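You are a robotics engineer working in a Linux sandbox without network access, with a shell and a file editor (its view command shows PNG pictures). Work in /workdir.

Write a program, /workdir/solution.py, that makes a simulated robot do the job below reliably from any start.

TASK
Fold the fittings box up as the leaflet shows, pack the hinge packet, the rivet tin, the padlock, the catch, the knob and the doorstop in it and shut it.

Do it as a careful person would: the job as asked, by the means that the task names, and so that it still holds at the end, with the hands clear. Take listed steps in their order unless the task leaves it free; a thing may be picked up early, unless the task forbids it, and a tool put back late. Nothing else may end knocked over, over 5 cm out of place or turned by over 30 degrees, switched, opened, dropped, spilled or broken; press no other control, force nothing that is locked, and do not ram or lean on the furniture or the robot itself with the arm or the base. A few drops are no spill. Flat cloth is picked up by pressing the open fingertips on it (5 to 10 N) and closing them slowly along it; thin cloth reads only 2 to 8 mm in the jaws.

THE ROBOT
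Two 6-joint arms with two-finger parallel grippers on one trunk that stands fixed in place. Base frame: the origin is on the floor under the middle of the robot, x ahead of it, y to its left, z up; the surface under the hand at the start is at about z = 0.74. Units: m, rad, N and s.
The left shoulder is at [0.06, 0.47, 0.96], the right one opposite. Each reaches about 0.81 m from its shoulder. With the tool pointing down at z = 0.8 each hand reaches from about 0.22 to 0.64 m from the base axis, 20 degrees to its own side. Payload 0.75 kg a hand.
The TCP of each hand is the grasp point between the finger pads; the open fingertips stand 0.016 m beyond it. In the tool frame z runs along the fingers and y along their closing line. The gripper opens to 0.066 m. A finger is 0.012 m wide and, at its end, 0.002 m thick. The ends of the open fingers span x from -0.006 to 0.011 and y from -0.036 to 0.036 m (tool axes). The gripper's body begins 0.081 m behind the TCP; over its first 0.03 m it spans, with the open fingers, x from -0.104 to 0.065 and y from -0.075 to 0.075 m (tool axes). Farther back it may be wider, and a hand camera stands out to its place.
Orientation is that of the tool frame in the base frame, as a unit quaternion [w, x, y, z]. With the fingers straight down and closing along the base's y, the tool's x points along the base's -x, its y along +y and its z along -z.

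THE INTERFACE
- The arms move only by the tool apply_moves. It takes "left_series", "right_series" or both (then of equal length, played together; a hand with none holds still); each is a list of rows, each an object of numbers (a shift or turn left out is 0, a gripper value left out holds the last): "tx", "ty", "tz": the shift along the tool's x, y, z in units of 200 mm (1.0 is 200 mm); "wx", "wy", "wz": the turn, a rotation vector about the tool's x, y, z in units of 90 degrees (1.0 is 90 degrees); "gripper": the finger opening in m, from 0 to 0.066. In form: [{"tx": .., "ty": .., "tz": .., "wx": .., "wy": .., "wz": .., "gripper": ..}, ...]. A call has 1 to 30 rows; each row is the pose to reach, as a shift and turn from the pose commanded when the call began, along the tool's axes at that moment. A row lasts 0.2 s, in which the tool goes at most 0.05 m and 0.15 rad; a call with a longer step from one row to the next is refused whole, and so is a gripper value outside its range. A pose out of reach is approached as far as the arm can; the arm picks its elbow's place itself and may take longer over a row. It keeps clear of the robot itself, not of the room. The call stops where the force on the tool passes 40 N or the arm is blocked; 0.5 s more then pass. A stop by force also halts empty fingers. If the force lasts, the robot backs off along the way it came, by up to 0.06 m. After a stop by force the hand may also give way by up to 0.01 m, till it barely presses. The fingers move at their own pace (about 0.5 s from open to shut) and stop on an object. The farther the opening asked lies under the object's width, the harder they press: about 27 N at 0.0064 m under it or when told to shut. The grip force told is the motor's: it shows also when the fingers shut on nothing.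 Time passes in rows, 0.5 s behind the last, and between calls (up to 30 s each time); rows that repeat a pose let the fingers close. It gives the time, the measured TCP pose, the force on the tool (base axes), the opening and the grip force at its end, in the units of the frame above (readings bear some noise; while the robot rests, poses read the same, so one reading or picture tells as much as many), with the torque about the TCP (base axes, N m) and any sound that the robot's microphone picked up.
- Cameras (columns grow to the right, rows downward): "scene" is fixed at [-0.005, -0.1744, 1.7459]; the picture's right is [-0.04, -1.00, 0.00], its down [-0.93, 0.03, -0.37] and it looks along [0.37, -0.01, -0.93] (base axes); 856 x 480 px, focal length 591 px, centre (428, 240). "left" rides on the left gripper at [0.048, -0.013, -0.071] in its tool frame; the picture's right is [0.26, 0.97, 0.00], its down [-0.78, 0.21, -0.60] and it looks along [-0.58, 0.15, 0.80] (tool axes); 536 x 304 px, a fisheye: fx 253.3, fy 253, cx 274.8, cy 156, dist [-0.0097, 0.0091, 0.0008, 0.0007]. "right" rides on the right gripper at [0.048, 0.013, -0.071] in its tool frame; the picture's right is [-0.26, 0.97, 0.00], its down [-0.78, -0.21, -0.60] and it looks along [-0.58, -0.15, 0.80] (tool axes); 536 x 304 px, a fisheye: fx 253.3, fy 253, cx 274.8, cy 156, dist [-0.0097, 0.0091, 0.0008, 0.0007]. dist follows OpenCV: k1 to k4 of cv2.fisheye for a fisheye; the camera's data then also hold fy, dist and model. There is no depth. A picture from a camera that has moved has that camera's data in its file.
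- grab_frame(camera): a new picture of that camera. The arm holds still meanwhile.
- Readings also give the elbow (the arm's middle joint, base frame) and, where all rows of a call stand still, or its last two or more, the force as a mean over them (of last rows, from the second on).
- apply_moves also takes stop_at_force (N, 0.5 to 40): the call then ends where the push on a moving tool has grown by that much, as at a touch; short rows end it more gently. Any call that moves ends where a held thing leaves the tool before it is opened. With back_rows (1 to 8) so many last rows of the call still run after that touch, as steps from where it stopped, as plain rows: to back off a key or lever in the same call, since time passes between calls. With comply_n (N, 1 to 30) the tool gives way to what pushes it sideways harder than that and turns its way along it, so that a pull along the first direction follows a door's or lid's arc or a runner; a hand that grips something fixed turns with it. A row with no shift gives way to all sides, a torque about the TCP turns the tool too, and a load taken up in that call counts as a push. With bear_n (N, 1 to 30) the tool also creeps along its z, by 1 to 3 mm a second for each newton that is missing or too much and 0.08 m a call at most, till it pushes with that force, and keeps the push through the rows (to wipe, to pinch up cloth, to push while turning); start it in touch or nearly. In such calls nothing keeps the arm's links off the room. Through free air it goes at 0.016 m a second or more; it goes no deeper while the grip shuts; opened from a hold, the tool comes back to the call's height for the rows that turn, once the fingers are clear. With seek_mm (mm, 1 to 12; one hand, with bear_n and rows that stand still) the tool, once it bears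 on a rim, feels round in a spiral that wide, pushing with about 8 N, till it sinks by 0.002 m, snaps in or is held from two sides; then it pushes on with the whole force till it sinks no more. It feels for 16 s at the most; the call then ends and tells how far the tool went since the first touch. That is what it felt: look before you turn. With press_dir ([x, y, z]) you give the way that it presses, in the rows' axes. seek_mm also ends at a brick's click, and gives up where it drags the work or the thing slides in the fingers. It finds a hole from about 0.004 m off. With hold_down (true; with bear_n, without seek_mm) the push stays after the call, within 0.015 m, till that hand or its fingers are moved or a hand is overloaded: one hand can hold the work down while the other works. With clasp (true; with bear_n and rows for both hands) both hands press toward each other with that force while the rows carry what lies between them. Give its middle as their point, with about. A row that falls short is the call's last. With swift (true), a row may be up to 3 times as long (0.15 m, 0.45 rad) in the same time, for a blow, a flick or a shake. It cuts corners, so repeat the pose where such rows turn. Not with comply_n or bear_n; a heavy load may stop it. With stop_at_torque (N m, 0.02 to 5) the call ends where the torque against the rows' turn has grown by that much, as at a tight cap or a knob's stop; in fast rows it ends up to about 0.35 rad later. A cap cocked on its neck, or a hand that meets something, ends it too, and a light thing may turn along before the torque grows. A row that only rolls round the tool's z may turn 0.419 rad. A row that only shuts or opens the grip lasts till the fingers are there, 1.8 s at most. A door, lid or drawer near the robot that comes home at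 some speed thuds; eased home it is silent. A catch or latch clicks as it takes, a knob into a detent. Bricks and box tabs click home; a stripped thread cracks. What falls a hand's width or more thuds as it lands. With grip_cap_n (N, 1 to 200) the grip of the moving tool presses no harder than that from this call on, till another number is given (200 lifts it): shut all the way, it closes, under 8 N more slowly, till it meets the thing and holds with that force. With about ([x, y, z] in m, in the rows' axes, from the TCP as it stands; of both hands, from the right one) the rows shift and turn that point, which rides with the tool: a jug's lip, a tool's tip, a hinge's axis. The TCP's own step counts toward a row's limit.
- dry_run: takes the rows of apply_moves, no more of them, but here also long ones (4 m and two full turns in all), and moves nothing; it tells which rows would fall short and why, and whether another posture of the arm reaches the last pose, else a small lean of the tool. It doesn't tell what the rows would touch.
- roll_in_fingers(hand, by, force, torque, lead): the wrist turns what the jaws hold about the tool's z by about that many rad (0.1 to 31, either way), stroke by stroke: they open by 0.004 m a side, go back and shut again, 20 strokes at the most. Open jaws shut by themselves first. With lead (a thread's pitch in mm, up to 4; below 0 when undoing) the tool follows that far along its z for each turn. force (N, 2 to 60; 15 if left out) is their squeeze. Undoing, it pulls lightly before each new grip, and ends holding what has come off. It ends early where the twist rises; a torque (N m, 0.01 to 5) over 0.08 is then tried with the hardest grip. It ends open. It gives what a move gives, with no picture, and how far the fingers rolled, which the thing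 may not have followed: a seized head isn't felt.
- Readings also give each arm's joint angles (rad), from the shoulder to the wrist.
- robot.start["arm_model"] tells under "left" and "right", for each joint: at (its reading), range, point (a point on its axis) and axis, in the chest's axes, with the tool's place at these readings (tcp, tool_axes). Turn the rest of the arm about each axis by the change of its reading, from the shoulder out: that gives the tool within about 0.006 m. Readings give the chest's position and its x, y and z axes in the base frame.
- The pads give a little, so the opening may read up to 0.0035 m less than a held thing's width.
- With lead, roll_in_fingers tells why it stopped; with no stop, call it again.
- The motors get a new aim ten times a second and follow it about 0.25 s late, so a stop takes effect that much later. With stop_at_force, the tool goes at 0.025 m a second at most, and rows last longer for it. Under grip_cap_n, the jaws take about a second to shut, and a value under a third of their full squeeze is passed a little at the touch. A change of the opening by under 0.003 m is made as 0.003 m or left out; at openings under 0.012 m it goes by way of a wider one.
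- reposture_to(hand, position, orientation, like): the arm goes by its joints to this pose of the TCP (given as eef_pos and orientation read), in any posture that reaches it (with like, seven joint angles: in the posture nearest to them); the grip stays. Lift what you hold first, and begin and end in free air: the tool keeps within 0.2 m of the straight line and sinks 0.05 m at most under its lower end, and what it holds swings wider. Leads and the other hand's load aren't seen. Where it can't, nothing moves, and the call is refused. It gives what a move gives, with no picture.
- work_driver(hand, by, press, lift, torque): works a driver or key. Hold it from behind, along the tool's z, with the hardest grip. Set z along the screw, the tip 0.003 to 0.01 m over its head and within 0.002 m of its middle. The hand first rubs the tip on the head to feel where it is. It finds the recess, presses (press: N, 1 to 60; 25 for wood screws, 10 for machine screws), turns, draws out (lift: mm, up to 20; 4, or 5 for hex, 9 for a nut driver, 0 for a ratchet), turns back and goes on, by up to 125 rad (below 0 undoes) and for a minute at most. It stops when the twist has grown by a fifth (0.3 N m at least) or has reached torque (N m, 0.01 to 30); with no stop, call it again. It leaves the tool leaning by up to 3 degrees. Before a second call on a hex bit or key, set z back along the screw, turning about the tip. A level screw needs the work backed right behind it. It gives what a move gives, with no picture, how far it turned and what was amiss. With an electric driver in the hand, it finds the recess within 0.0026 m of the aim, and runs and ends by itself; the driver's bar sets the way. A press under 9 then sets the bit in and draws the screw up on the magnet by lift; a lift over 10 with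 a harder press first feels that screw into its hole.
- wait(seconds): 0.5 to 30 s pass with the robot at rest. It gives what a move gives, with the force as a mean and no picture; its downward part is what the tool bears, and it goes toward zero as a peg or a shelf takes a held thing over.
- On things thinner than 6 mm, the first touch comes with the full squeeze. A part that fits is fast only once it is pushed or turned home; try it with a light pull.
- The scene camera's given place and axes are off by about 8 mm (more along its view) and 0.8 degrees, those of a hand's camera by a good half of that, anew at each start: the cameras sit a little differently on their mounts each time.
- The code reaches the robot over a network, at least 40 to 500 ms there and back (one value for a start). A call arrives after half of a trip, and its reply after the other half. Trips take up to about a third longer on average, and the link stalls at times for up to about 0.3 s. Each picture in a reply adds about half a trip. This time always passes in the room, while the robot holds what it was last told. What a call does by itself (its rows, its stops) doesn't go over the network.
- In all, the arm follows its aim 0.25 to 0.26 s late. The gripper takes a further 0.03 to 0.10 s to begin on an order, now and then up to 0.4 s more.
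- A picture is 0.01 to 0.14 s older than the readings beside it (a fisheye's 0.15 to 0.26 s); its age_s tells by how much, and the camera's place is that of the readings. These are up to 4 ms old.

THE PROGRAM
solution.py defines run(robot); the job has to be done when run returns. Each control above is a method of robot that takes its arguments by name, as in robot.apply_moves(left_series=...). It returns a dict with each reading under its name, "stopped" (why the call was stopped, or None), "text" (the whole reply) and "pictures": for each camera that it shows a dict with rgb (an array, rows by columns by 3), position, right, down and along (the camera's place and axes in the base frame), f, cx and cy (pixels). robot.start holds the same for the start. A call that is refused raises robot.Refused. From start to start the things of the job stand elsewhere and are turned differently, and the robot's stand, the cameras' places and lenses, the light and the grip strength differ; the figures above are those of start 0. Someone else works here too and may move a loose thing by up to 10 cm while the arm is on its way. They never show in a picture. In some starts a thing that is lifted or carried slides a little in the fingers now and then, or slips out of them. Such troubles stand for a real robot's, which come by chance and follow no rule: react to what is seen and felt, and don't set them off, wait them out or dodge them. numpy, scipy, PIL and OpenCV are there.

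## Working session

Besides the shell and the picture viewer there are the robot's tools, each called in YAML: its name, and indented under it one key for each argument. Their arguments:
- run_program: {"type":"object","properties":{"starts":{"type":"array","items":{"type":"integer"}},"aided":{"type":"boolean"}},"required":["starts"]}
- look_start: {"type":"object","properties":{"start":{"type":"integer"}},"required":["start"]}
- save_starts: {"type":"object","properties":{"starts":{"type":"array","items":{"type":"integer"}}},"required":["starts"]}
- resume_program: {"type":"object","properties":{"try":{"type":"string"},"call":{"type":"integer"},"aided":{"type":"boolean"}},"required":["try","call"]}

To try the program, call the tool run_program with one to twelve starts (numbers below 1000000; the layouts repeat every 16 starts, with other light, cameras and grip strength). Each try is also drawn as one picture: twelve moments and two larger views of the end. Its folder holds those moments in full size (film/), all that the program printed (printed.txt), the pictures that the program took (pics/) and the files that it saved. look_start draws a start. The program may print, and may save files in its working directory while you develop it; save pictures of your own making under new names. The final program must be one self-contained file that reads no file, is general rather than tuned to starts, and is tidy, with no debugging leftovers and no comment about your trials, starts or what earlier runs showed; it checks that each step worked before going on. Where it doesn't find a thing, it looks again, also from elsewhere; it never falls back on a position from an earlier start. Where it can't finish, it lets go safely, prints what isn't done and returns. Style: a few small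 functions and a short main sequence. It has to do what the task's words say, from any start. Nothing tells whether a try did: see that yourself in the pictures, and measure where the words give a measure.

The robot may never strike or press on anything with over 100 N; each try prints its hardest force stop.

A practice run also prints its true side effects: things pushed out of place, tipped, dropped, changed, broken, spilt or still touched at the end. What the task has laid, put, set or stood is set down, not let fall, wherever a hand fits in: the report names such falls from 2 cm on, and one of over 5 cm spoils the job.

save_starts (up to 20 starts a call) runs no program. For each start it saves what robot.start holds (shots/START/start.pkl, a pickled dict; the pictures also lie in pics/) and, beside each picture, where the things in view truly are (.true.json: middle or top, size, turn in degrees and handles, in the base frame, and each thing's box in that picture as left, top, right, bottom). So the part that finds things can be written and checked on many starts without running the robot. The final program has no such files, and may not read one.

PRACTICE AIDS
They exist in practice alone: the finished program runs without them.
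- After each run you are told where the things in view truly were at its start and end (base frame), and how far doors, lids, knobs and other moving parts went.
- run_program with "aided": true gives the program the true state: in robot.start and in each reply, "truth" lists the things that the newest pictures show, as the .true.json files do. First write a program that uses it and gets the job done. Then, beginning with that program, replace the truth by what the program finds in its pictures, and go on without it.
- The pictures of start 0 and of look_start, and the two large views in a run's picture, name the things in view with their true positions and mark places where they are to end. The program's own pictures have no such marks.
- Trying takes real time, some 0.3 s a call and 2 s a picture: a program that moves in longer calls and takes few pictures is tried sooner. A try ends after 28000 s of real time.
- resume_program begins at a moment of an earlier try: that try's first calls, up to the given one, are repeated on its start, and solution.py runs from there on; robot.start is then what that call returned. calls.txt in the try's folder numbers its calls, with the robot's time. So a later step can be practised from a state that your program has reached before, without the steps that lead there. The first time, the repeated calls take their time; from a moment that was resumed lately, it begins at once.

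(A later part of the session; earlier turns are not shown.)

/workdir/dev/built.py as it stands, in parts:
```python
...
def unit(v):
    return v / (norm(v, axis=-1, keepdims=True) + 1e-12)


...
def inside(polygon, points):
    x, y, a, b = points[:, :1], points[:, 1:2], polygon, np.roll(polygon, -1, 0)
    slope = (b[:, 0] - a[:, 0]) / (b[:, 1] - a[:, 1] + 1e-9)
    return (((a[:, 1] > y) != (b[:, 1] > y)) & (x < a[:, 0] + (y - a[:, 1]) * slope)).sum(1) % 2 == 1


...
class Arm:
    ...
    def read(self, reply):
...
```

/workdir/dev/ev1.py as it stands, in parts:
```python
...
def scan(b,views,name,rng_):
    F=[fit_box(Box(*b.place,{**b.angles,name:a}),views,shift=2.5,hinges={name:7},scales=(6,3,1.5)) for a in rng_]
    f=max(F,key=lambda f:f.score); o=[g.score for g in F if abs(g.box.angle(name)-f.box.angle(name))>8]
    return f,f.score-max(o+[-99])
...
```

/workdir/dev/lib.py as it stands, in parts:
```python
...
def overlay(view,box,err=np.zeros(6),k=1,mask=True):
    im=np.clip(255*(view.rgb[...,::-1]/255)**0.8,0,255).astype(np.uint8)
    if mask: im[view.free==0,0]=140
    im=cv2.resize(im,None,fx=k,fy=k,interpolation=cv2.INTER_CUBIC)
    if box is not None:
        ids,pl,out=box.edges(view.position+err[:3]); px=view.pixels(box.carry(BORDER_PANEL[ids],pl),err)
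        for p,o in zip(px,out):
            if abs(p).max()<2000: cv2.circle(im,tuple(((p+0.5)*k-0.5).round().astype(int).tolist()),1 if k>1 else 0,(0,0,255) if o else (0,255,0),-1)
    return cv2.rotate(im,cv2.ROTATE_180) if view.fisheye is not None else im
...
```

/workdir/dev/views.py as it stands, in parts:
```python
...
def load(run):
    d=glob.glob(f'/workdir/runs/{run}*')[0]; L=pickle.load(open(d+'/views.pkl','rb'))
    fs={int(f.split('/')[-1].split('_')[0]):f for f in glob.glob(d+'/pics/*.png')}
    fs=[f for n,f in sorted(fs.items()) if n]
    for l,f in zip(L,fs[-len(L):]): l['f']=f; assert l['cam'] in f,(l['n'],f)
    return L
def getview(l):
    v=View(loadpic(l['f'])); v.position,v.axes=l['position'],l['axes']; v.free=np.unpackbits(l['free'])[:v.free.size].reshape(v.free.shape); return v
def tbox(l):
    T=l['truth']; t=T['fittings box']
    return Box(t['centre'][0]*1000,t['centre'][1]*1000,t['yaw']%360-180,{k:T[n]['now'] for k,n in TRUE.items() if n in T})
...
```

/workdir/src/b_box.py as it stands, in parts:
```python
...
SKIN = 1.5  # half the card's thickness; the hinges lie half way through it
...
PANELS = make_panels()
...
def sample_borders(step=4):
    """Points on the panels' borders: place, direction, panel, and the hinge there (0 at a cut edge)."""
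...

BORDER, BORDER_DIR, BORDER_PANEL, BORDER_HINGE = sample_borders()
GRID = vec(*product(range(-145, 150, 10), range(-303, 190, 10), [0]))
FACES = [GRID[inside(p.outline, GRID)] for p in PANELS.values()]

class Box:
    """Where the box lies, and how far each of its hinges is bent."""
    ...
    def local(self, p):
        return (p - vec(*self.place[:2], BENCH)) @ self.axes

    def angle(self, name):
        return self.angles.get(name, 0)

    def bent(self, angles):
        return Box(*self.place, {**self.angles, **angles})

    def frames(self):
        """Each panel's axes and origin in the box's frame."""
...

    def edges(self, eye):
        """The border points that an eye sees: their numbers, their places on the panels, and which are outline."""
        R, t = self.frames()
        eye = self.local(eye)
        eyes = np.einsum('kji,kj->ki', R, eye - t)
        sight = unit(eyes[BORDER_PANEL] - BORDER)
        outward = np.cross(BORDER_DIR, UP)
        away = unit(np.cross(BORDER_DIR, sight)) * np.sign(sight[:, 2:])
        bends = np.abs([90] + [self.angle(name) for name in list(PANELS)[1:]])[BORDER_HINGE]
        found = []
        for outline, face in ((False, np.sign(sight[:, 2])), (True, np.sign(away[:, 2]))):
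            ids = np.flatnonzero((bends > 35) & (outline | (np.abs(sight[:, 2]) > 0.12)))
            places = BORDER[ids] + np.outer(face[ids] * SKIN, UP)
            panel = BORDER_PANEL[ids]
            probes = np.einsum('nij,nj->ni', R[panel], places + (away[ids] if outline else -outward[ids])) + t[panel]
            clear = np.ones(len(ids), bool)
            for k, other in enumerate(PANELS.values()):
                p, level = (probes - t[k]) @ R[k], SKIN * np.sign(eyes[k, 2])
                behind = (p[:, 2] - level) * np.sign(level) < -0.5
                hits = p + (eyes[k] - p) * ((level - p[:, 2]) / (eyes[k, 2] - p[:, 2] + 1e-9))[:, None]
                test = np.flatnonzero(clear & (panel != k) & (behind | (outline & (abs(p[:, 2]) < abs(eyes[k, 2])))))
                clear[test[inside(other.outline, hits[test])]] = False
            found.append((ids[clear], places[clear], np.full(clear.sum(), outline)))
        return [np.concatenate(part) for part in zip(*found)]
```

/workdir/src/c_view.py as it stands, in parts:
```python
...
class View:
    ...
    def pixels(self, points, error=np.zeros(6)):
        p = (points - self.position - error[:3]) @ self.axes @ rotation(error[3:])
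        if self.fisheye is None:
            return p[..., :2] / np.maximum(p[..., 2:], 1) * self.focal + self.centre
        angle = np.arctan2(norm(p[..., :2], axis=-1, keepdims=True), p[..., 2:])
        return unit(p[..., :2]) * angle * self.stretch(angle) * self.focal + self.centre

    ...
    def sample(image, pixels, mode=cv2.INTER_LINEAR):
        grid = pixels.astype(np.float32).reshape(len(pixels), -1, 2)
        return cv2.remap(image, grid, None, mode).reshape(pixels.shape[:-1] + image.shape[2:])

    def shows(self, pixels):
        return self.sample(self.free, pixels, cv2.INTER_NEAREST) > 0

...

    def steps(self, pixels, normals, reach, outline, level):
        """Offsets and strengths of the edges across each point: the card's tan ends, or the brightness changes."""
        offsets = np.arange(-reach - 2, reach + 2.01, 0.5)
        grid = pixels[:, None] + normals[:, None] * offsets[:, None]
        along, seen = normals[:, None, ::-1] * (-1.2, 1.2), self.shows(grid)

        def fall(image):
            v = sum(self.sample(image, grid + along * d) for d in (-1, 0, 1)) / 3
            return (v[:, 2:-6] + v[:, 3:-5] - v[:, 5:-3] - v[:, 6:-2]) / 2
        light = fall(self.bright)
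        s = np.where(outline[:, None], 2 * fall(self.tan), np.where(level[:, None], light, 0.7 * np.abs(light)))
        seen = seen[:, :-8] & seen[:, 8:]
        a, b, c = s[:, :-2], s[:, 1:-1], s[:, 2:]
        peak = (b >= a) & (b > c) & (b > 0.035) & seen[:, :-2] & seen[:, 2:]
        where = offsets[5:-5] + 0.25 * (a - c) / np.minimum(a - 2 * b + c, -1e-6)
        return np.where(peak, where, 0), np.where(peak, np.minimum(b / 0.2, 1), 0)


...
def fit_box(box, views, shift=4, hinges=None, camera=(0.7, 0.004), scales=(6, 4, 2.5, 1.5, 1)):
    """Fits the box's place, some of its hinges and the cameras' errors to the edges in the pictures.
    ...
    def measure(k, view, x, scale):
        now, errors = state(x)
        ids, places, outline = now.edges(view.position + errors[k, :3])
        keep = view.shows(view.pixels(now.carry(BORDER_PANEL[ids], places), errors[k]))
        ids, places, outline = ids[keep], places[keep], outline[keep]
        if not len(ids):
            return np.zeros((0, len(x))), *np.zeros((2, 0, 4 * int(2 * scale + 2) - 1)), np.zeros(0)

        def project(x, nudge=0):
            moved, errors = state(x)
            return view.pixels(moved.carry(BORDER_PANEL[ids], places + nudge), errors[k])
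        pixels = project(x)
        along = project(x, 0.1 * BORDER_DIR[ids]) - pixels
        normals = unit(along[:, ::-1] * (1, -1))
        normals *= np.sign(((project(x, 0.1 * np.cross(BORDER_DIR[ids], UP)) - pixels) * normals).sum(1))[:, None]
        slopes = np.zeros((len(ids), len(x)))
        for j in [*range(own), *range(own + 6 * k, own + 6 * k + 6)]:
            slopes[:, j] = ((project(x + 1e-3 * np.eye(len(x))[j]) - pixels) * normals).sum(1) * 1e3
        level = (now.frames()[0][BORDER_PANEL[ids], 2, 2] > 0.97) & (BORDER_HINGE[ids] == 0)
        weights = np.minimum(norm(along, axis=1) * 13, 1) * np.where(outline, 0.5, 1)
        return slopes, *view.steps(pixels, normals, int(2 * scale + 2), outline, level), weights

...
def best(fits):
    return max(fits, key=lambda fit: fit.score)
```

run_program:
  starts: [3,0,8,5]
  aided: true

```text
start 3: the program ran to its end; ended at 652 s after 331 calls; force stops 0; side effects: order box is still touched; picture: runs/062_start3/film.png
truly, at the start (base frame, m): fittings box middle [0.431, 0.046, 0.741], turned 175.0 degrees; hinge packet middle [0.342, -0.304, 0.75], turned -164.0 degrees; fittings box inside top [0.431, 0.045, 0.743], turned 175.0 degrees; rivet tin middle [0.45, -0.361, 0.75], turned 37.0 degrees; padlock middle [0.686, -0.288, 0.748], turned 63.0 degrees; catch middle [0.304, 0.286, 0.748], turned -53.0 degrees; knob middle [0.542, 0.375, 0.752], turned 35.0 degrees; doorstop middle [0.468, 0.294, 0.751], turned -63.0 degrees; fittings box right front ear middle [0.318, 0.157, 0.741], turned to -0.0 degrees (shut 90.0, open 0.0); fittings box inner wall middle [0.445, 0.203, 0.741], turned to -0.0 degrees (shut 90.0, open 0.0); fittings box wall top middle [0.442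, 0.174, 0.741], turned to -0.0 degrees (shut 90.0, open 0.0); fittings box front wall middle [0.44, 0.146, 0.741], turned to -0.0 degrees (shut 90.0, open 0.0); fittings box right lid wing middle [0.302, -0.14, 0.741], turned to 0.0 degrees (shut 90.0, open 0.0); fittings box lid middle [0.413, -0.147, 0.741], turned to 0.0 degrees (shut 90.0, open 0.0); fittings box right back ear middle [0.3, -0.041, 0.741], turned to 0.0 degrees (shut 90.0, open 0.0); fittings box right side middle [0.309, 0.058, 0.741], turned to 0.0 degrees (shut 90.0, open 0.0)
truly, at the end (base frame, m): fittings box middle [0.419, 0.07, 0.741], turned -179.0 degrees; hinge packet middle [0.558, -0.325, 0.75], turned -179.0 degrees; fittings box inside top [0.419, 0.068, 0.743], turned -179.0 degrees; rivet tin middle [0.45, -0.361, 0.75], turned 37.0 degrees; padlock middle [0.686, -0.288, 0.748], turned 63.0 degrees; catch middle [0.307, 0.36, 0.748], turned -46.0 degrees; knob middle [0.542, 0.375, 0.752], turned 35.0 degrees; doorstop middle [0.444, 0.347, 0.751], turned -63.0 degrees; fittings box left side middle [0.513, 0.072, 0.767], turned to 96.7 degrees (shut 90.0, open 0.0); fittings box back wall middle [0.421, -0.03, 0.741], turned to 0.1 degrees (shut 90.0, open 0.0); fittings box front wall middle [0.417, 0.17, 0.742], turned to 0.1 degrees (shut 90.0, open 0.0); fittings box left front ear middle [0.531, 0.164, 0.769], turned to -45.2 degrees (shut 90.0, open 0.0); fittings box right side middle [0.297, 0.067, 0.742], turned to 0.4 degrees (shut 90.0, open 0.0); fittings box left back ear middle [0.535, -0.018, 0.769], turned to -45.2 degrees (shut 90.0, open 0.0); fittings box wall top middle [0.416, 0.199, 0.742], turned to 0.4 degrees (shut 90.0, open 0.0); fittings box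 right back ear middle [0.299, -0.032, 0.742], turned to 0.4 degrees (shut 90.0, open 0.0)
truly, parts that move: fittings box right front ear turns from 90 (shut) to 0 (open) degrees: -0 at the start, -0 to 0.3 on the way, 0.3 at the end; fittings box inner wall turns from 90 (shut) to 0 (open) degrees: -0 at the start, -0 to -0 on the way, -0 at the end; fittings box wall top turns from 90 (shut) to 0 (open) degrees: -0 at the start, -0 to 0.5 on the way, 0.4 at the end; fittings box front wall turns from 90 (shut) to 0 (open) degrees: -0 at the start, -0.1 to 0.9 on the way, 0.1 at the end; fittings box right lid wing turns from 90 (shut) to 0 (open) degrees: 0 at the start, 0 to 0.2 on the way, 0.2 at the end; fittings box lid turns from 90 (shut) to 0 (open) degrees: 0 at the start, -0.2 to 0.2 on the way, 0.1 at the end; fittings box right back ear turns from 90 (shut) to 0 (open) degrees: 0 at the start, 0 to 0.4 on the way, 0.4 at the end; fittings box right side turns from 90 (shut) to 0 (open) degrees: 0 at the start, 0 to 0.4 on the way, 0.4 at the end
Trouble: the far side does not stay up
Trouble: the far side does not stay up
stopped in step 2

start 0: the program ran to its end; ended at 259 s after 135 calls; force stops 0; side effects: none; picture: runs/062_start0/film.png
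truly, at the start (base frame, m): fittings box middle [0.391, -0.166, 0.741], turned 159.0 degrees; hinge packet middle [0.306, -0.532, 0.75], turned 62.0 degrees; fittings box inside top [0.391, -0.168, 0.743], turned 159.0 degrees; rivet tin middle [0.555, -0.358, 0.75], turned -12.0 degrees; padlock middle [0.395, -0.462, 0.748], turned -167.0 degrees; catch middle [0.298, 0.192, 0.748], turned 112.0 degrees; knob middle [0.391, 0.18, 0.752], turned -83.0 degrees; doorstop middle [0.576, 0.173, 0.751], turned 49.0 degrees; fittings box right front ear middle [0.313, -0.029, 0.741], turned to -0.0 degrees (shut 90.0, open 0.0); fittings box left lid wing middle [0.425, -0.39, 0.741], turned to 0.0 degrees (shut 90.0, open 0.0); fittings box left back ear middle [0.47, -0.302, 0.741], turned to 0.0 degrees (shut 90.0, open 0.0); fittings box right side middle [0.277, -0.123, 0.741], turned to 0.0 degrees (shut 90.0, open 0.0); fittings box lid middle [0.322, -0.348, 0.741], turned to -0.0 degrees (shut 90.0, open 0.0); fittings box back wall middle [0.356, -0.259, 0.741], turned to -0.0 degrees (shut 90.0, open 0.0); fittings box front wall middle [0.427, -0.073, 0.741], turned to -0.0 degrees (shut 90.0, open 0.0); fittings box wall top middle [0.437, -0.046, 0.741], turned to -0.0 degrees (shut 90.0, open 0.0)
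truly, at the end (base frame, m): fittings box middle [0.392, -0.167, 0.742], turned 159.0 degrees; hinge packet middle [0.523, -0.475, 0.75], turned 44.0 degrees; fittings box inside top [0.391, -0.168, 0.743], turned 159.0 degrees; rivet tin middle [0.555, -0.358, 0.75], turned -12.0 degrees; padlock middle [0.608, -0.47, 0.748], turned 179.0 degrees; catch middle [0.309, 0.373, 0.748], turned 134.0 degrees; knob middle [0.527, 0.337, 0.752], turned -78.0 degrees; doorstop middle [0.641, 0.144, 0.751], turned 49.0 degrees; fittings box front wall middle [0.427, -0.073, 0.741], turned to -0.0 degrees (shut 90.0, open 0.0); fittings box wall top middle [0.438, -0.046, 0.741], turned to 0.0 degrees (shut 90.0, open 0.0); fittings box inner wall middle [0.448, -0.02, 0.742], turned to -0.0 degrees (shut 90.0, open 0.0); fittings box right front ear middle [0.313, -0.03, 0.742], turned to 0.0 degrees (shut 90.0, open 0.0); fittings box left front ear middle [0.541, -0.117, 0.742], turned to 0.0 degrees (shut 90.0, open 0.0); fittings box right side middle [0.277, -0.123, 0.742], turned to -0.0 degrees (shut 90.0, open 0.0); fittings box left side middle [0.506, -0.21, 0.742], turned to 0.0 degrees (shut 90.0, open 0.0); fittings box back wall middle [0.356, -0.26, 0.742], turned to -0.0 degrees (shut 90.0, open 0.0)
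truly, parts that move: fittings box right front ear turns from 90 (shut) to 0 (open) degrees: -0 at the start, -0 to -0 on the way, 0 at the end; fittings box left lid wing turns from 90 (shut) to 0 (open) degrees: 0 at the start, 0 to 0 on the way, 0 at the end; fittings box left back ear turns from 90 (shut) to 0 (open) degrees: 0 at the start, 0 to 0 on the way, 0 at the end; fittings box right side turns from 90 (shut) to 0 (open) degrees: 0 at the start, 0 to 0 on the way, -0 at the end; fittings box lid turns from 90 (shut) to 0 (open) degrees: -0 at the start, -0 to -0 on the way, 0 at the end; fittings box back wall turns from 90 (shut) to 0 (open) degrees: -0 at the start, -0 to -0 on the way, -0 at the end; fittings box front wall turns from 90 (shut) to 0 (open) degrees: -0 at the start, -0 to -0 on the way, -0 at the end; fittings box wall top turns from 90 (shut) to 0 (open) degrees: -0 at the start, -0 to -0 on the way, 0 at the end
Trouble: a pose was out of reach
Trouble: a pose was out of reach
stopped in step 1

start 8: the program ran to its end; ended at 187 s after 80 calls; force stops 0; side effects: none; picture: runs/062_start8/film.png
truly, at the start (base frame, m): fittings box middle [0.349, -0.024, 0.741], turned 153.0 degrees; hinge packet middle [0.308, -0.38, 0.75], turned 151.0 degrees; fittings box inside top [0.349, -0.025, 0.743], turned 153.0 degrees; rivet tin middle [0.501, -0.356, 0.75], turned 149.0 degrees; padlock middle [0.422, -0.358, 0.748], turned 8.0 degrees; catch middle [0.25, 0.198, 0.748], turned 0.0 degrees; knob middle [0.633, 0.281, 0.752], turned -103.0 degrees; doorstop middle [0.295, 0.284, 0.751], turned 34.0 degrees; fittings box front wall middle [0.395, 0.065, 0.741], turned to -0.0 degrees (shut 90.0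, open 0.0); fittings box wall top middle [0.408, 0.091, 0.741], turned to -0.0 degrees (shut 90.0, open 0.0); fittings box right front ear middle [0.286, 0.121, 0.741], turned to -0.0 degrees (shut 90.0, open 0.0); fittings box inner wall middle [0.421, 0.116, 0.741], turned to -0.0 degrees (shut 90.0, open 0.0); fittings box right side middle [0.241, 0.032, 0.741], turned to 0.0 degrees (shut 90.0, open 0.0); fittings box left front ear middle [0.504, 0.01, 0.741], turned to -0.0 degrees (shut 90.0, open 0.0); fittings box lid middle [0.261, -0.197, 0.741], turned to -0.0 degrees (shut 90.0, open 0.0); fittings box back wall middle [0.304, -0.113, 0.741], turned to -0.0 degrees (shut 90.0, open 0.0)
truly, at the end (base frame, m): fittings box middle [0.349, -0.024, 0.741], turned 153.0 degrees; hinge packet middle [0.268, -0.438, 0.75], turned 136.0 degrees; fittings box inside top [0.349, -0.025, 0.743], turned 153.0 degrees; rivet tin middle [0.501, -0.356, 0.75], turned 149.0 degrees; padlock middle [0.422, -0.358, 0.748], turned 8.0 degrees; catch middle [0.25, 0.198, 0.748], turned 0.0 degrees; knob middle [0.633, 0.281, 0.752], turned -103.0 degrees; doorstop middle [0.295, 0.284, 0.751], turned 34.0 degrees; fittings box right front ear middle [0.286, 0.121, 0.741], turned to -0.0 degrees (shut 90.0, open 0.0); fittings box right side middle [0.241, 0.032, 0.741], turned to 0.0 degrees (shut 90.0, open 0.0); fittings box inner wall middle [0.421, 0.116, 0.741], turned to -0.0 degrees (shut 90.0, open 0.0); fittings box wall top middle [0.408, 0.091, 0.741], turned to -0.0 degrees (shut 90.0, open 0.0); blue hose tail middle [0.313, 0.375, 0.773], turned -90.0 degrees; fittings box front wall middle [0.395, 0.065, 0.741], turned to -0.0 degrees (shut 90.0, open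 0.0); red hose tail middle [0.389, 0.375, 0.773], turned -90.0 degrees; fittings box right back ear middle [0.196, -0.057, 0.741], turned to 0.0 degrees (shut 90.0, open 0.0)
truly, parts that move: fittings box front wall turns from 90 (shut) to 0 (open) degrees: -0 at the start, -0 to -0 on the way, -0 at the end; fittings box wall top turns from 90 (shut) to 0 (open) degrees: -0 at the start, -0 to -0 on the way, -0 at the end; fittings box right front ear turns from 90 (shut) to 0 (open) degrees: -0 at the start, -0 to -0 on the way, -0 at the end; fittings box inner wall turns from 90 (shut) to 0 (open) degrees: -0 at the start, -0 to -0 on the way, -0 at the end; fittings box right side turns from 90 (shut) to 0 (open) degrees: 0 at the start, 0 to 0 on the way, 0 at the end; fittings box left front ear turns from 90 (shut) to 0 (open) degrees: -0 at the start, -0 to -0 on the way, -0 at the end; fittings box lid turns from 90 (shut) to 0 (open) degrees: -0 at the start, -0 to -0 on the way, -0 at the end; fittings box back wall turns from 90 (shut) to 0 (open) degrees: -0 at the start, -0 to -0 on the way, -0 at the end
Trouble: the catch was not found
Trouble: the catch was not found
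stopped in step 1

start 5: the program ran to its end; ended at 626 s after 317 calls; force stops 0; side effects: order box is still touched; picture: runs/062_start5/film.png
truly, at the start (base frame, m): fittings box middle [0.464, -0.002, 0.741], turned -176.0 degrees; hinge packet middle [0.381, -0.353, 0.75], turned -104.0 degrees; fittings box inside top [0.465, -0.004, 0.743], turned -176.0 degrees; rivet tin middle [0.305, -0.367, 0.75], turned -108.0 degrees; padlock middle [0.607, -0.329, 0.748], turned 4.0 degrees; catch middle [0.686, 0.251, 0.748], turned 113.0 degrees; knob middle [0.532, 0.274, 0.752], turned -39.0 degrees; doorstop middle [0.324, 0.209, 0.751], turned 148.0 degrees; water tube middle [0.363, 0.735, 0.783], turned -90.0 degrees; electrode cap middle [0.351, 0.645, 0.752], turned -90.0 degrees; flat hinge middle [0.331, 0.935, 0.759], turned -90.0 degrees; fittings box right lid wing middle [0.367, -0.207, 0.741], turned to 0.0 degrees (shut 90.0, open 0.0); fittings box right back ear middle [0.349, -0.11, 0.741], turned to 0.0 degrees (shut 90.0, open 0.0); fittings box right side middle [0.343, -0.011, 0.741], turned to 0.0 degrees (shut 90.0, open 0.0); fittings box lid middle [0.478, -0.196, 0.741], turned to 0.0 degrees (shut 90.0, open 0.0); fittings box back wall middle [0.471, -0.102, 0.741], turned to -0.0 degrees (shut 90.0, open 0.0)
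truly, at the end (base frame, m): fittings box middle [0.417, 0.076, 0.741], turned -178.0 degrees; hinge packet middle [0.484, -0.386, 0.75], turned -89.0 degrees; fittings box inside top [0.417, 0.074, 0.743], turned -178.0 degrees; rivet tin middle [0.305, -0.367, 0.75], turned -108.0 degrees; padlock middle [0.607, -0.329, 0.748], turned 4.0 degrees; catch middle [0.686, 0.251, 0.748], turned 113.0 degrees; knob middle [0.542, 0.331, 0.752], turned -35.0 degrees; doorstop middle [0.291, 0.343, 0.751], turned 148.0 degrees; fittings box left side middle [0.51, 0.08, 0.767], turned to 96.6 degrees (shut 90.0, open 0.0); fittings box back wall middle [0.421, -0.024, 0.741], turned to 0.1 degrees (shut 90.0, open 0.0); fittings box left front ear middle [0.527, 0.172, 0.769], turned to -45.2 degrees (shut 90.0, open 0.0); fittings box front wall middle [0.413, 0.176, 0.742], turned to 0.3 degrees (shut 90.0, open 0.0); fittings box right side middle [0.295, 0.071, 0.742], turned to 0.2 degrees (shut 90.0, open 0.0); fittings box left back ear middle [0.534, -0.01, 0.769], turned to -45.2 degrees (shut 90.0, open 0.0); fittings box wall top middle [0.412, 0.204, 0.742], turned to 0.3 degrees (shut 90.0, open 0.0); fittings box right back ear middle [0.299, -0.028, 0.742], turned to 0.3 degrees (shut 90.0, open 0.0)
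truly, parts that move: fittings box right lid wing turns from 90 (shut) to 0 (open) degrees: 0 at the start, 0 to 0.1 on the way, 0.1 at the end; fittings box right back ear turns from 90 (shut) to 0 (open) degrees: 0 at the start, 0 to 0.3 on the way, 0.3 at the end; fittings box right side turns from 90 (shut) to 0 (open) degrees: 0 at the start, 0 to 0.2 on the way, 0.2 at the end; fittings box lid turns from 90 (shut) to 0 (open) degrees: 0 at the start, 0 to 0.1 on the way, -0 at the end; fittings box back wall turns from 90 (shut) to 0 (open) degrees: -0 at the start, -0.1 to 0.2 on the way, 0.1 at the end; fittings box inner wall turns from 90 (shut) to 0 (open) degrees: -0 at the start, -0 to -0 on the way, -0 at the end; fittings box wall top turns from 90 (shut) to 0 (open) degrees: -0 at the start, -0 to 0.5 on the way, 0.3 at the end; fittings box front wall turns from 90 (shut) to 0 (open) degrees: -0 at the start, -0 to 0.5 on the way, 0.3 at the end
Trouble: the far side does not stay up
Trouble: the far side does not stay up
stopped in step 2
```

```bash
cd /workdir; sed -n '/step 1 /,$p' runs/062_start3/log.txt | grep -v -e sight -e item -e plan -e held | cut -c1-170 | head -32; grep -e FAIL -e '!!' -e route -e ==== runs/062_start0/log.txt | cut -c1-250;  grep -v sight runs/062_start8/log.txt | cut -c1-170 | head -24; grep -e 'state' runs/062_start5/log.txt | head -8
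```

```text
==== step 1 call 26 t80 cpu12 16:12 making room
71 t152 look l press 0.56 [427  45  -5] [-3.9 -0.7 -0.4]
77 t161 look r press 0.54 [427  47  -6] [-4.   1.5 -0.6]
81 t166 state dragged [415  74   0] l[-10 106   6]e[-2  5  0]w50 r[  -7 -196    5]e[ 1  0 -1]w50
86 t169 look lr drag 0.53 [412  73  -1] [-3.9  0.4 -0.9]
89 t180 look S calibrate 0.54 [412  74  -1] [-3.9  0.7 -0.8]
115 t258 look S calibrate 0.54 [413  73  -1] [-2.7  0.3 -0.7]
==== step 2 call 115 t258 cpu26 16:16 the side walls
117 t266 look r press 0.58 [414  74  -1] [-2.4  1.3 -0.7]
127 t280 look l pry 0.53 [414  71  -1] [-1.8 -0.9 -0.6]
128 t282 state down [416  72   0] l[120  11   6]e[3 2 0]w66 r[-5 -2  5]e[-2 -3 -1]w40
130 t283 state in [415  73   0] l[111  14   8]e[-4  6  2]w66 r[-3 -3  6]e[-2 -3  0]w42
132 t285 state pried [413  75   1] l[ 67 -10  24]e[-38 -14 -16]w66 r[-3 -3  6]e[-4 -1  0]w40
135 t287 look l pry 0.57 [411  73   1] [-2.1 -1.5  0.4] fs=2/2
140 t291 look l pry 0.54 [410  73   1] [-2.5 -1.9  0.3]
141 t293 state down [413  75   1] l[117  12   6]e[0 3 0]w64 r[-4 -3  5]e[-4 -1 -1]w39
143 t294 state in [411  76   2] l[110  13   8]e[-4  6  2]w66 r[-2 -4  6]e[-4 -1  0]w42
145 t296 state pried [409  77   3] fs=41 l[100  12  40]e[-6  8  0]w66 r[-1 -4  6]e[-5  1  0]w41
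148 t298 look l pry 0.52 [408  74   3] [-0.7 -2.6 -0.5] fs=16/17
153 t311 state bent [409  76   3] fs=152 ffe=-47 fbe=-46 l[50  9 27]e[2 0 3]w30 r[-2 -3  5]e[-6  1 -1]w40
158 t315 look lr bend 0.41 [407  75   3] [-2.  -1.2 -0.3] fs=86/88 ffe=0/-22 fbe=0/-22
163 t328 state bent [409  76   3] fs=161 ffe=-78 fbe=-78 l[44 10 24]e[-2  0  3]w28 r[-2 -3  5]e[-6  0 -1]w40
168 t332 look lr bend 0.42 [406  75   2] [-2.6 -0.5 -0.5] fs=57/96 ffe=0/-44 fbe=0/-44
174 t349 state bent [409  76   3] fs=162 ffe=-79 fbe=-79 l[44  9 23]e[ 0 -1  7]w28 r[-2 -4  5]e[-6  0 -1]w40
179 t353 look lr bend 0.42 [405  76   3] [-3.5 -0.  -0.5] fs=56/97 ffe=0/-45 fbe=0/-45
185 t370 state bent [409  76   3] fs=161 ffe=-79 fbe=-79 l[44 11 23]e[0 0 6]w30 r[-2 -4  5]e[-6 -1 -1]w40
190 t374 look lr bend 0.42 [405  76   2] [-3.7  0.6 -0.5] fs=54/97 ffe=0/-45 fbe=0/-45
197 t393 state bent [409  75   3] fs=161 ffe=-79 fbe=-79 l[46 10 23]e[ 2 -1  6]w30 r[-2 -3  5]e[-6 -1 -1]w40
202 t397 look lr bend 0.43 [406  76   2] [-3.3  0.5 -0.5] fs=56/97 ffe=0/-45 fbe=0/-45
209 t417 state bent [409  75   3] fs=161 ffe=-79 fbe=-79 l[44 12 23]e[0 1 7]w30 r[-2 -4  5]e[-6 -1 -1]w40
214 t421 look lr bend 0.43 [406  76   2] [-2.7  0.6 -0.6] fs=56/97 ffe=0/-45 fbe=0/-45
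214 t421 FAILED the far side does not stay up ['fold_sides:1553', 'fold:1297'] l[72  8 92]e[ 3 -3  6]w66 r[-2 -4  5]e[-6 -1 -1]w40
==== step 0 call 0 t0 cpu1 16:10 finding the box
==== step 1 call 28 t91 cpu12 16:12 making room
   !! 125 left hand out of reach, approached as far as the arm can: row 3 (row 3: joint 2 at its end (1 is at the shoulder); short by 0.021 m and 0.052 rad)
125 t237 FAILED a pose was out of reach ['make_room:1546', 'drag:1196', 'press:1165', 'move:780', 'play:765'] l[  2 100   7]e[0 0 0]w50
   !! 135 left hand out of reach, approached as far as the arm can: row 1 (row 1: joint 2 at its end (1 is at the shoulder); short by 0.005 m and 0.0 rad)
135 t259 FAILED a pose was out of reach ['make_room:1546', 'drag:1196', 'press:1165', 'move:780', 'play:765'] l[  1 100  10]e[0 0 0]w50
==== step 0 call 0 t0 cpu1 16:10 finding the box
3 t10 look S calibrate 0.48 [343 -34 -27] [ -6.  -10.2  -0.1]
22 t62 look S calibrate 0.48 [349 -27 -28] [-0.2 -3.4 -0.7]
==== step 1 call 22 t62 cpu11 16:11 making room
22 t62 plan hinge packet 23.7 ('right', [0.0, 0.0, -1.0], [262, -440, 740, 135])
25 t69 item hinge packet [ 303 -383  740  150] 0.95 [-5. -3.  0. -1.]
27 t73 held ('hinge packet', 24.299999999999997)
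35 t85 plan catch 13.8 ('left', [-0.53, 0.0, -0.85], [302, 450, 740, 90])
39 t95 item catch [234 195 740 180] 0.49 [-15.5  -3.    0.    0. ]
41 t101 look S approach 0.48 [349 -28 -28] [-0.1 -3.6 -0.7]
41 t101 plan catch 13.7 ('left', [-0.53, 0.0, -0.85], [488, 355, 740, 90])
44 t110 item catch [233 194 740 180] 0.54 [-17.   -3.5   0.    0. ]
44 t110 plan catch 12.7 ('left', [-0.64, 0.0, -0.77], [488, 355, 740, 90])
47 t113 item catch [231 194 740 180] 0.32 [-19.   -4.5   0.    0. ]
49 t119 look S approach 0.48 [349 -28 -28] [-0.2 -3.7 -0.7]
49 t119 plan catch 13.7 ('left', [-0.53, 0.0, -0.85], [488, 355, 740, 90])
52 t129 item catch [233 194 740 180] 0.54 [-17.   -3.5   0.    0. ]
52 t129 plan catch 12.7 ('left', [-0.64, 0.0, -0.77], [488, 355, 740, 90])
55 t131 item catch [230 193 740 184] 0.41 [-19.5  -5.    0.    4. ]
55 t131 FAILED the catch was not found ['make_room:1545', 'clear_way:1119', 'carry:1078', 'approach:1068'] l[-183  151   43]e[ 1 -1  0]w52
59 t141 look S attempt 0.48 [349 -28 -28] [-0.2 -3.7 -0.7]
59 t141 plan catch 13.9 ('left', [-0.53, 0.0, -0.85], [312, 448, 740, 135])
64 t151 item catch [234 194 740 178] 0.49 [-16.5  -3.5   0.   -2. ]
66 t157 look S approach 0.48 [349 -28 -28] [-0.2 -3.7 -0.7]
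87 t162 state dragged [425  78   1] l[ -3 100   7]e[4 4 1]w50 r[ -16 -199    6]e[-5  1  0]w50
136 t280 state down [424  78   1] l[120   1   7]e[1 3 0]w65 r[ -3 -10   4]e[-2  0 -2]w40
138 t281 state in [423  79   1] l[112   5   8]e[-3  8  2]w66 r[ -1 -11   5]e[-2  0 -1]w42
140 t283 state pried [421  81   2] fs=11 l[ 70 -21  34]e[-36 -15  -6]w66 r[ -1 -12   5]e[-3  1 -2]w41
150 t299 state bent [421  80   2] fs=161 ffe=-78 fbe=-77 l[41 -4 26]e[-7 -4  2]w30 r[ -3 -12   4]e[-5  0 -2]w40
161 t317 state bent [421  80   2] fs=161 ffe=-79 fbe=-79 l[50  4 22]e[0 0 5]w28 r[ -3 -12   4]e[-5  0 -2]w40
171 t336 state bent [421  79   2] fs=162 ffe=-79 fbe=-79 l[44  1 24]e[ 1 -1  7]w29 r[ -2 -11   4]e[-5  0 -2]w40
181 t356 state bent [421  79   2] fs=161 ffe=-79 fbe=-79 l[50  5 22]e[3 1 5]w28 r[ -2 -11   4]e[-5  0 -2]w40
```

```bash
cd /workdir && python3 dev/views.py 062_start8 39,44,47 3 && cp tmp/a.png tmp/b.png && python3 dev/views.py 062_start3 157,158,167,168,148,135 3 && python3 -c "
import cv2,numpy as np
cv2.imwrite('tmp/a.png',np.vstack([cv2.imread('tmp/b.png'),cv2.imread('tmp/a.png')]))"
```

```text
(no output)
```

View /workdir/tmp/a.png

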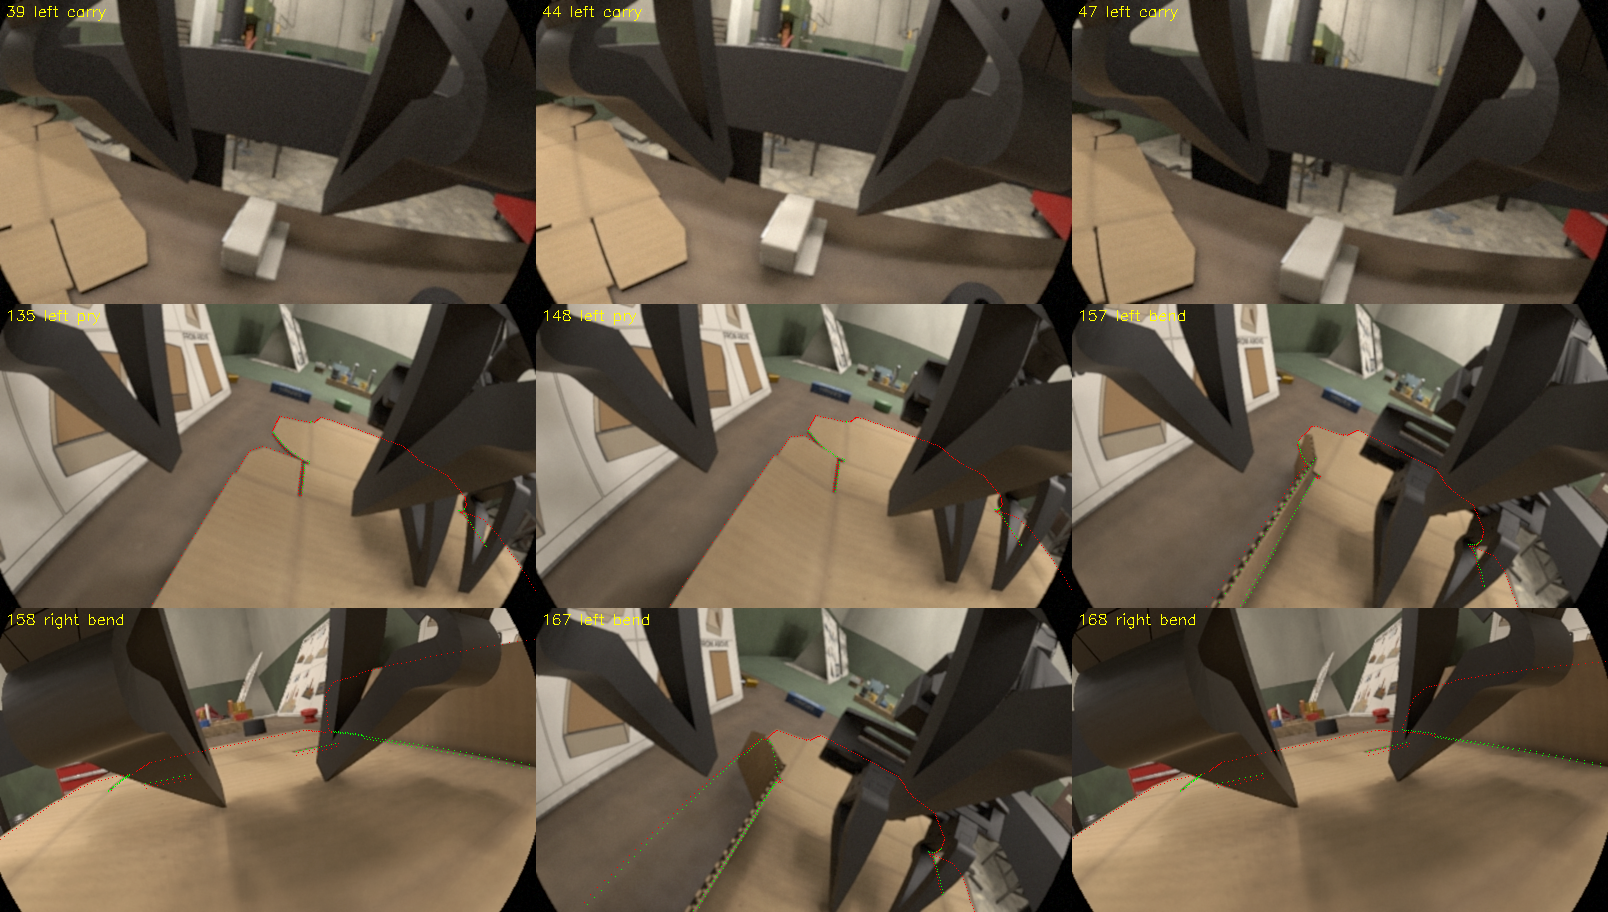

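```bash
cd /workdir && cat > dev/ev5.py <<'E'
from views import *
import itertools
rng=np.random.default_rng(0)
def groups(run):
    L=load(run); G={}
    for l in L:
        if 'group' in l and l['cam']!='scene': G.setdefault(l['group'],[]).append(l)
    return list(G.values())
def look(box,views,scan,shift=4):
    guesses=[box.bent(dict(zip(scan,a))) for a in product(*scan.values())]
    loose={**{n:3 for n,a in box.angles.items() if abs(a)>2},**dict.fromkeys(scan,7)}
    if len(guesses)>3:
        rough=[fit_box(g,views,shift,dict.fromkeys(scan,7),scales=(6,2.5)) for g in guesses]
        guesses=[f.box for f in sorted(rough,key=lambda f:-f.score)[:3]]
    return best(fit_box(g,views,shift,loose,scales=(6,3,1.5,1)) for g in guesses)
if __name__=='__main__':
  E=[]
  for run in sys.argv[1:]:
    last=None
    for g in groups(run):
        h=g[-1].get('hinge')
        if not h: continue
        names=[h[0]] if isinstance(h,tuple) else list(h); t=tbox(g[-1])
        if len(names)>1 or t.angle(names[0])<25: continue
        key=(names[0],round(t.angle(names[0])/2))
        if key==last: continue
        last=key
        box=Box(*g[-1]['fit'][0],{n:(a+rng.normal()*2 if abs(a)>2 else 0) for n,a in t.angles.items()})
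        n=names[0]; scan={n:t.angle(n)+rng.uniform(-3,3)+np.arange(-35,22,7)}
        out=[]
        for gs in [g]+([[x] for x in g] if len(g)>1 else []):
            f=look(box,[getview(l) for l in gs],scan); out.append(f'{f.box.angle(n)-t.angle(n):5.1f} ({f.share:.2f})')
        print(run,g[-1]['n'],n,round(t.angle(n)),*out)
E
python3 dev/ev5.py 061_start3 062_start3 062_start5
python3 - <<'E'
s=open('/workdir/src/b_box.py').read()
a=s.index('    def edges(')
s=s[:a]+'''    def edges(self, eye):
        """The border points that an eye sees: their numbers, their places on the panels, and their kinds."""
        R, t = self.frames()
        eye = self.local(eye)
        eyes = np.einsum('kji,kj->ki', R, eye - t)
        sight = unit(eyes[BORDER_PANEL] - BORDER)
        outward = np.cross(BORDER_DIR, UP)
        away = unit(np.cross(BORDER_DIR, sight)) * np.sign(sight[:, 2:])
        sharp = np.abs([90] + [self.angle(name) for name in list(PANELS)[1:]])[BORDER_HINGE] > 35
        facing = (outward * sight).sum(1) * (BORDER_HINGE == 0) * (R[BORDER_PANEL, 2, 2] < 0.97)
        width = facing / norm(eyes[BORDER_PANEL] - BORDER, axis=1) * 2 * SKIN
        found = []
        for kind, shown, face, probe in ((RIM, sharp & (abs(sight[:, 2]) > 0.12), np.sign(sight[:, 2]), -outward),
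                                         (OUTLINE, sharp, np.sign(away[:, 2]), away),
                                         (FLUTES, width > 0.009, 0 * width, outward)):
            ids = np.flatnonzero(shown)
            places, panel = BORDER[ids] + np.outer(face[ids] * SKIN, UP), BORDER_PANEL[ids]
            probes = np.einsum('nij,nj->ni', R[panel], places + probe[ids]) + t[panel]
            clear = np.ones(len(ids), bool)
            for k, other in enumerate(PANELS.values()):
                p, level = (probes - t[k]) @ R[k], SKIN * np.sign(eyes[k, 2])
                behind = (p[:, 2] - level) * np.sign(level) < -0.5
                hits = p + (eyes[k] - p) * ((level - p[:, 2]) / (eyes[k, 2] - p[:, 2] + 1e-9))[:, None]
                backdrop = (kind == OUTLINE) & (abs(p[:, 2]) < abs(eyes[k, 2]))
                test = np.flatnonzero(clear & (panel != k) & (behind | backdrop))
                clear[test[inside(other.outline, hits[test])]] = False
            found.append((ids[clear], places[clear], np.full(clear.sum(), kind)))
        return [np.concatenate(part) for part in zip(*found)]
'''
s=s.replace("BORDER, BORDER_DIR, BORDER_PANEL, BORDER_HINGE = sample_borders()\n","BORDER, BORDER_DIR, BORDER_PANEL, BORDER_HINGE = sample_borders()\nRIM, OUTLINE, FLUTES = range(3)  # edges in a picture: a face ends, the card ends, or its cut edge is in view\n")
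open('/workdir/src/b_box.py','w').write(s)
s=open('/workdir/src/c_view.py').read()
a=s.index('    def steps('); b=s.index("        seen = seen[:, :-8]")
s=s[:a]+'''    def steps(self, pixels, normals, tangents, reach, kinds, level):
        """Offsets and strengths of what looks like each point's kind of edge, across that edge."""
        offsets = np.arange(-reach - 2, reach + 2.01, 0.5)
        grid = pixels[:, None] + normals[:, None] * offsets[:, None]
        seen = self.shows(grid)

        def fall(image):
            v = sum(self.sample(image, grid + unit(tangents)[:, None] * d) for d in (-1.2, 0, 1.2)) / 3
            return (v[:, 2:-6] + v[:, 3:-5] - v[:, 5:-3] - v[:, 6:-2]) / 2
        light, fluted = fall(self.bright), kinds == FLUTES
        s = np.where(kinds[:, None] == OUTLINE, 2 * fall(self.tan), np.where(level[:, None], light, 0.7 * abs(light)))
        if fluted.any():
            rows = vec(*(self.sample(self.bright, grid[fluted] + tangents[fluted, None] * d) for d in range(-6, 7, 2)))
            ripple = abs(rows[:-2] - 2 * rows[1:-1] + rows[2:])
            s[fluted] = cv2.GaussianBlur(np.median(ripple, 0), (15, 1), 3)[:, 4:-4] - 0.03
'''+s[b:]
s=s.replace("ids, places, outline = now.edges","ids, places, kinds = now.edges").replace("ids, places, outline = ids[keep], places[keep], outline[keep]","ids, places, kinds = ids[keep], places[keep], kinds[keep]")
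s=s.replace("np.where(outline, 0.5, 1)","vec(1, 0.5, 1.5)[kinds]").replace("view.steps(pixels, normals, int(2 * scale + 2), outline, level)","view.steps(pixels, normals, 10 * along, int(2 * scale + 2), kinds, level)")
open('/workdir/src/c_view.py','w').write(s)
s=open('/workdir/dev/lib.py').read()
s=s.replace("(0,0,255) if o else (0,255,0)","[(0,255,0),(0,0,255),(255,255,0)][o]")
open('/workdir/dev/lib.py','w').write(s)
E
echo; time python3 dev/ev5.py 061_start3 062_start3 062_start5
```

```text
061_start3 157 far side 81  -2.7 (0.41)
061_start3 179 near side 29  -0.7 (0.53)
061_start3 189 near side 77  -1.4 (0.48)
061_start3 200 near side 81 -45.9 (0.46)
061_start3 230 near front ear 83  -3.2 (0.41)
061_start3 239 near front ear 89   2.4 (0.37)
061_start3 248 far front ear 82   2.3 (0.41)
061_start3 306 front 51   0.0 (0.42)
062_start3 158 far side 88  -1.9 (0.43)  -1.3 (0.43) -43.3 (0.49)
062_start3 168 far side 96   2.1 (0.51)   1.8 (0.48) -43.3 (0.48)
062_start5 155 far side 93   5.5 (0.50)   5.6 (0.48) -38.4 (0.43)
062_start5 166 far side 96   0.6 (0.50)   0.0 (0.56) -16.7 (0.42)

061_start3 157 far side 81  -1.9 (0.44)
061_start3 179 near side 29  -0.9 (0.54)
061_start3 189 near side 77  -1.2 (0.50)
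061_start3 200 near side 81   5.4 (0.48)
061_start3 230 near front ear 83  -0.9 (0.46)
061_start3 239 near front ear 89  -0.5 (0.39)
061_start3 248 far front ear 82  -0.3 (0.41)
061_start3 306 front 51   0.2 (0.36)
062_start3 158 far side 88  -1.6 (0.47)  -2.0 (0.49) -43.3 (0.49)
062_start3 168 far side 96   0.1 (0.53)   0.1 (0.53) -43.3 (0.48)
062_start5 155 far side 93  -1.1 (0.55)   3.9 (0.49) -38.4 (0.43)
062_start5 166 far side 96  -3.6 (0.54)  -3.1 (0.55) -17.6 (0.42)
real	0m9.013s
user	0m9.086s
sys	0m0.124s
```

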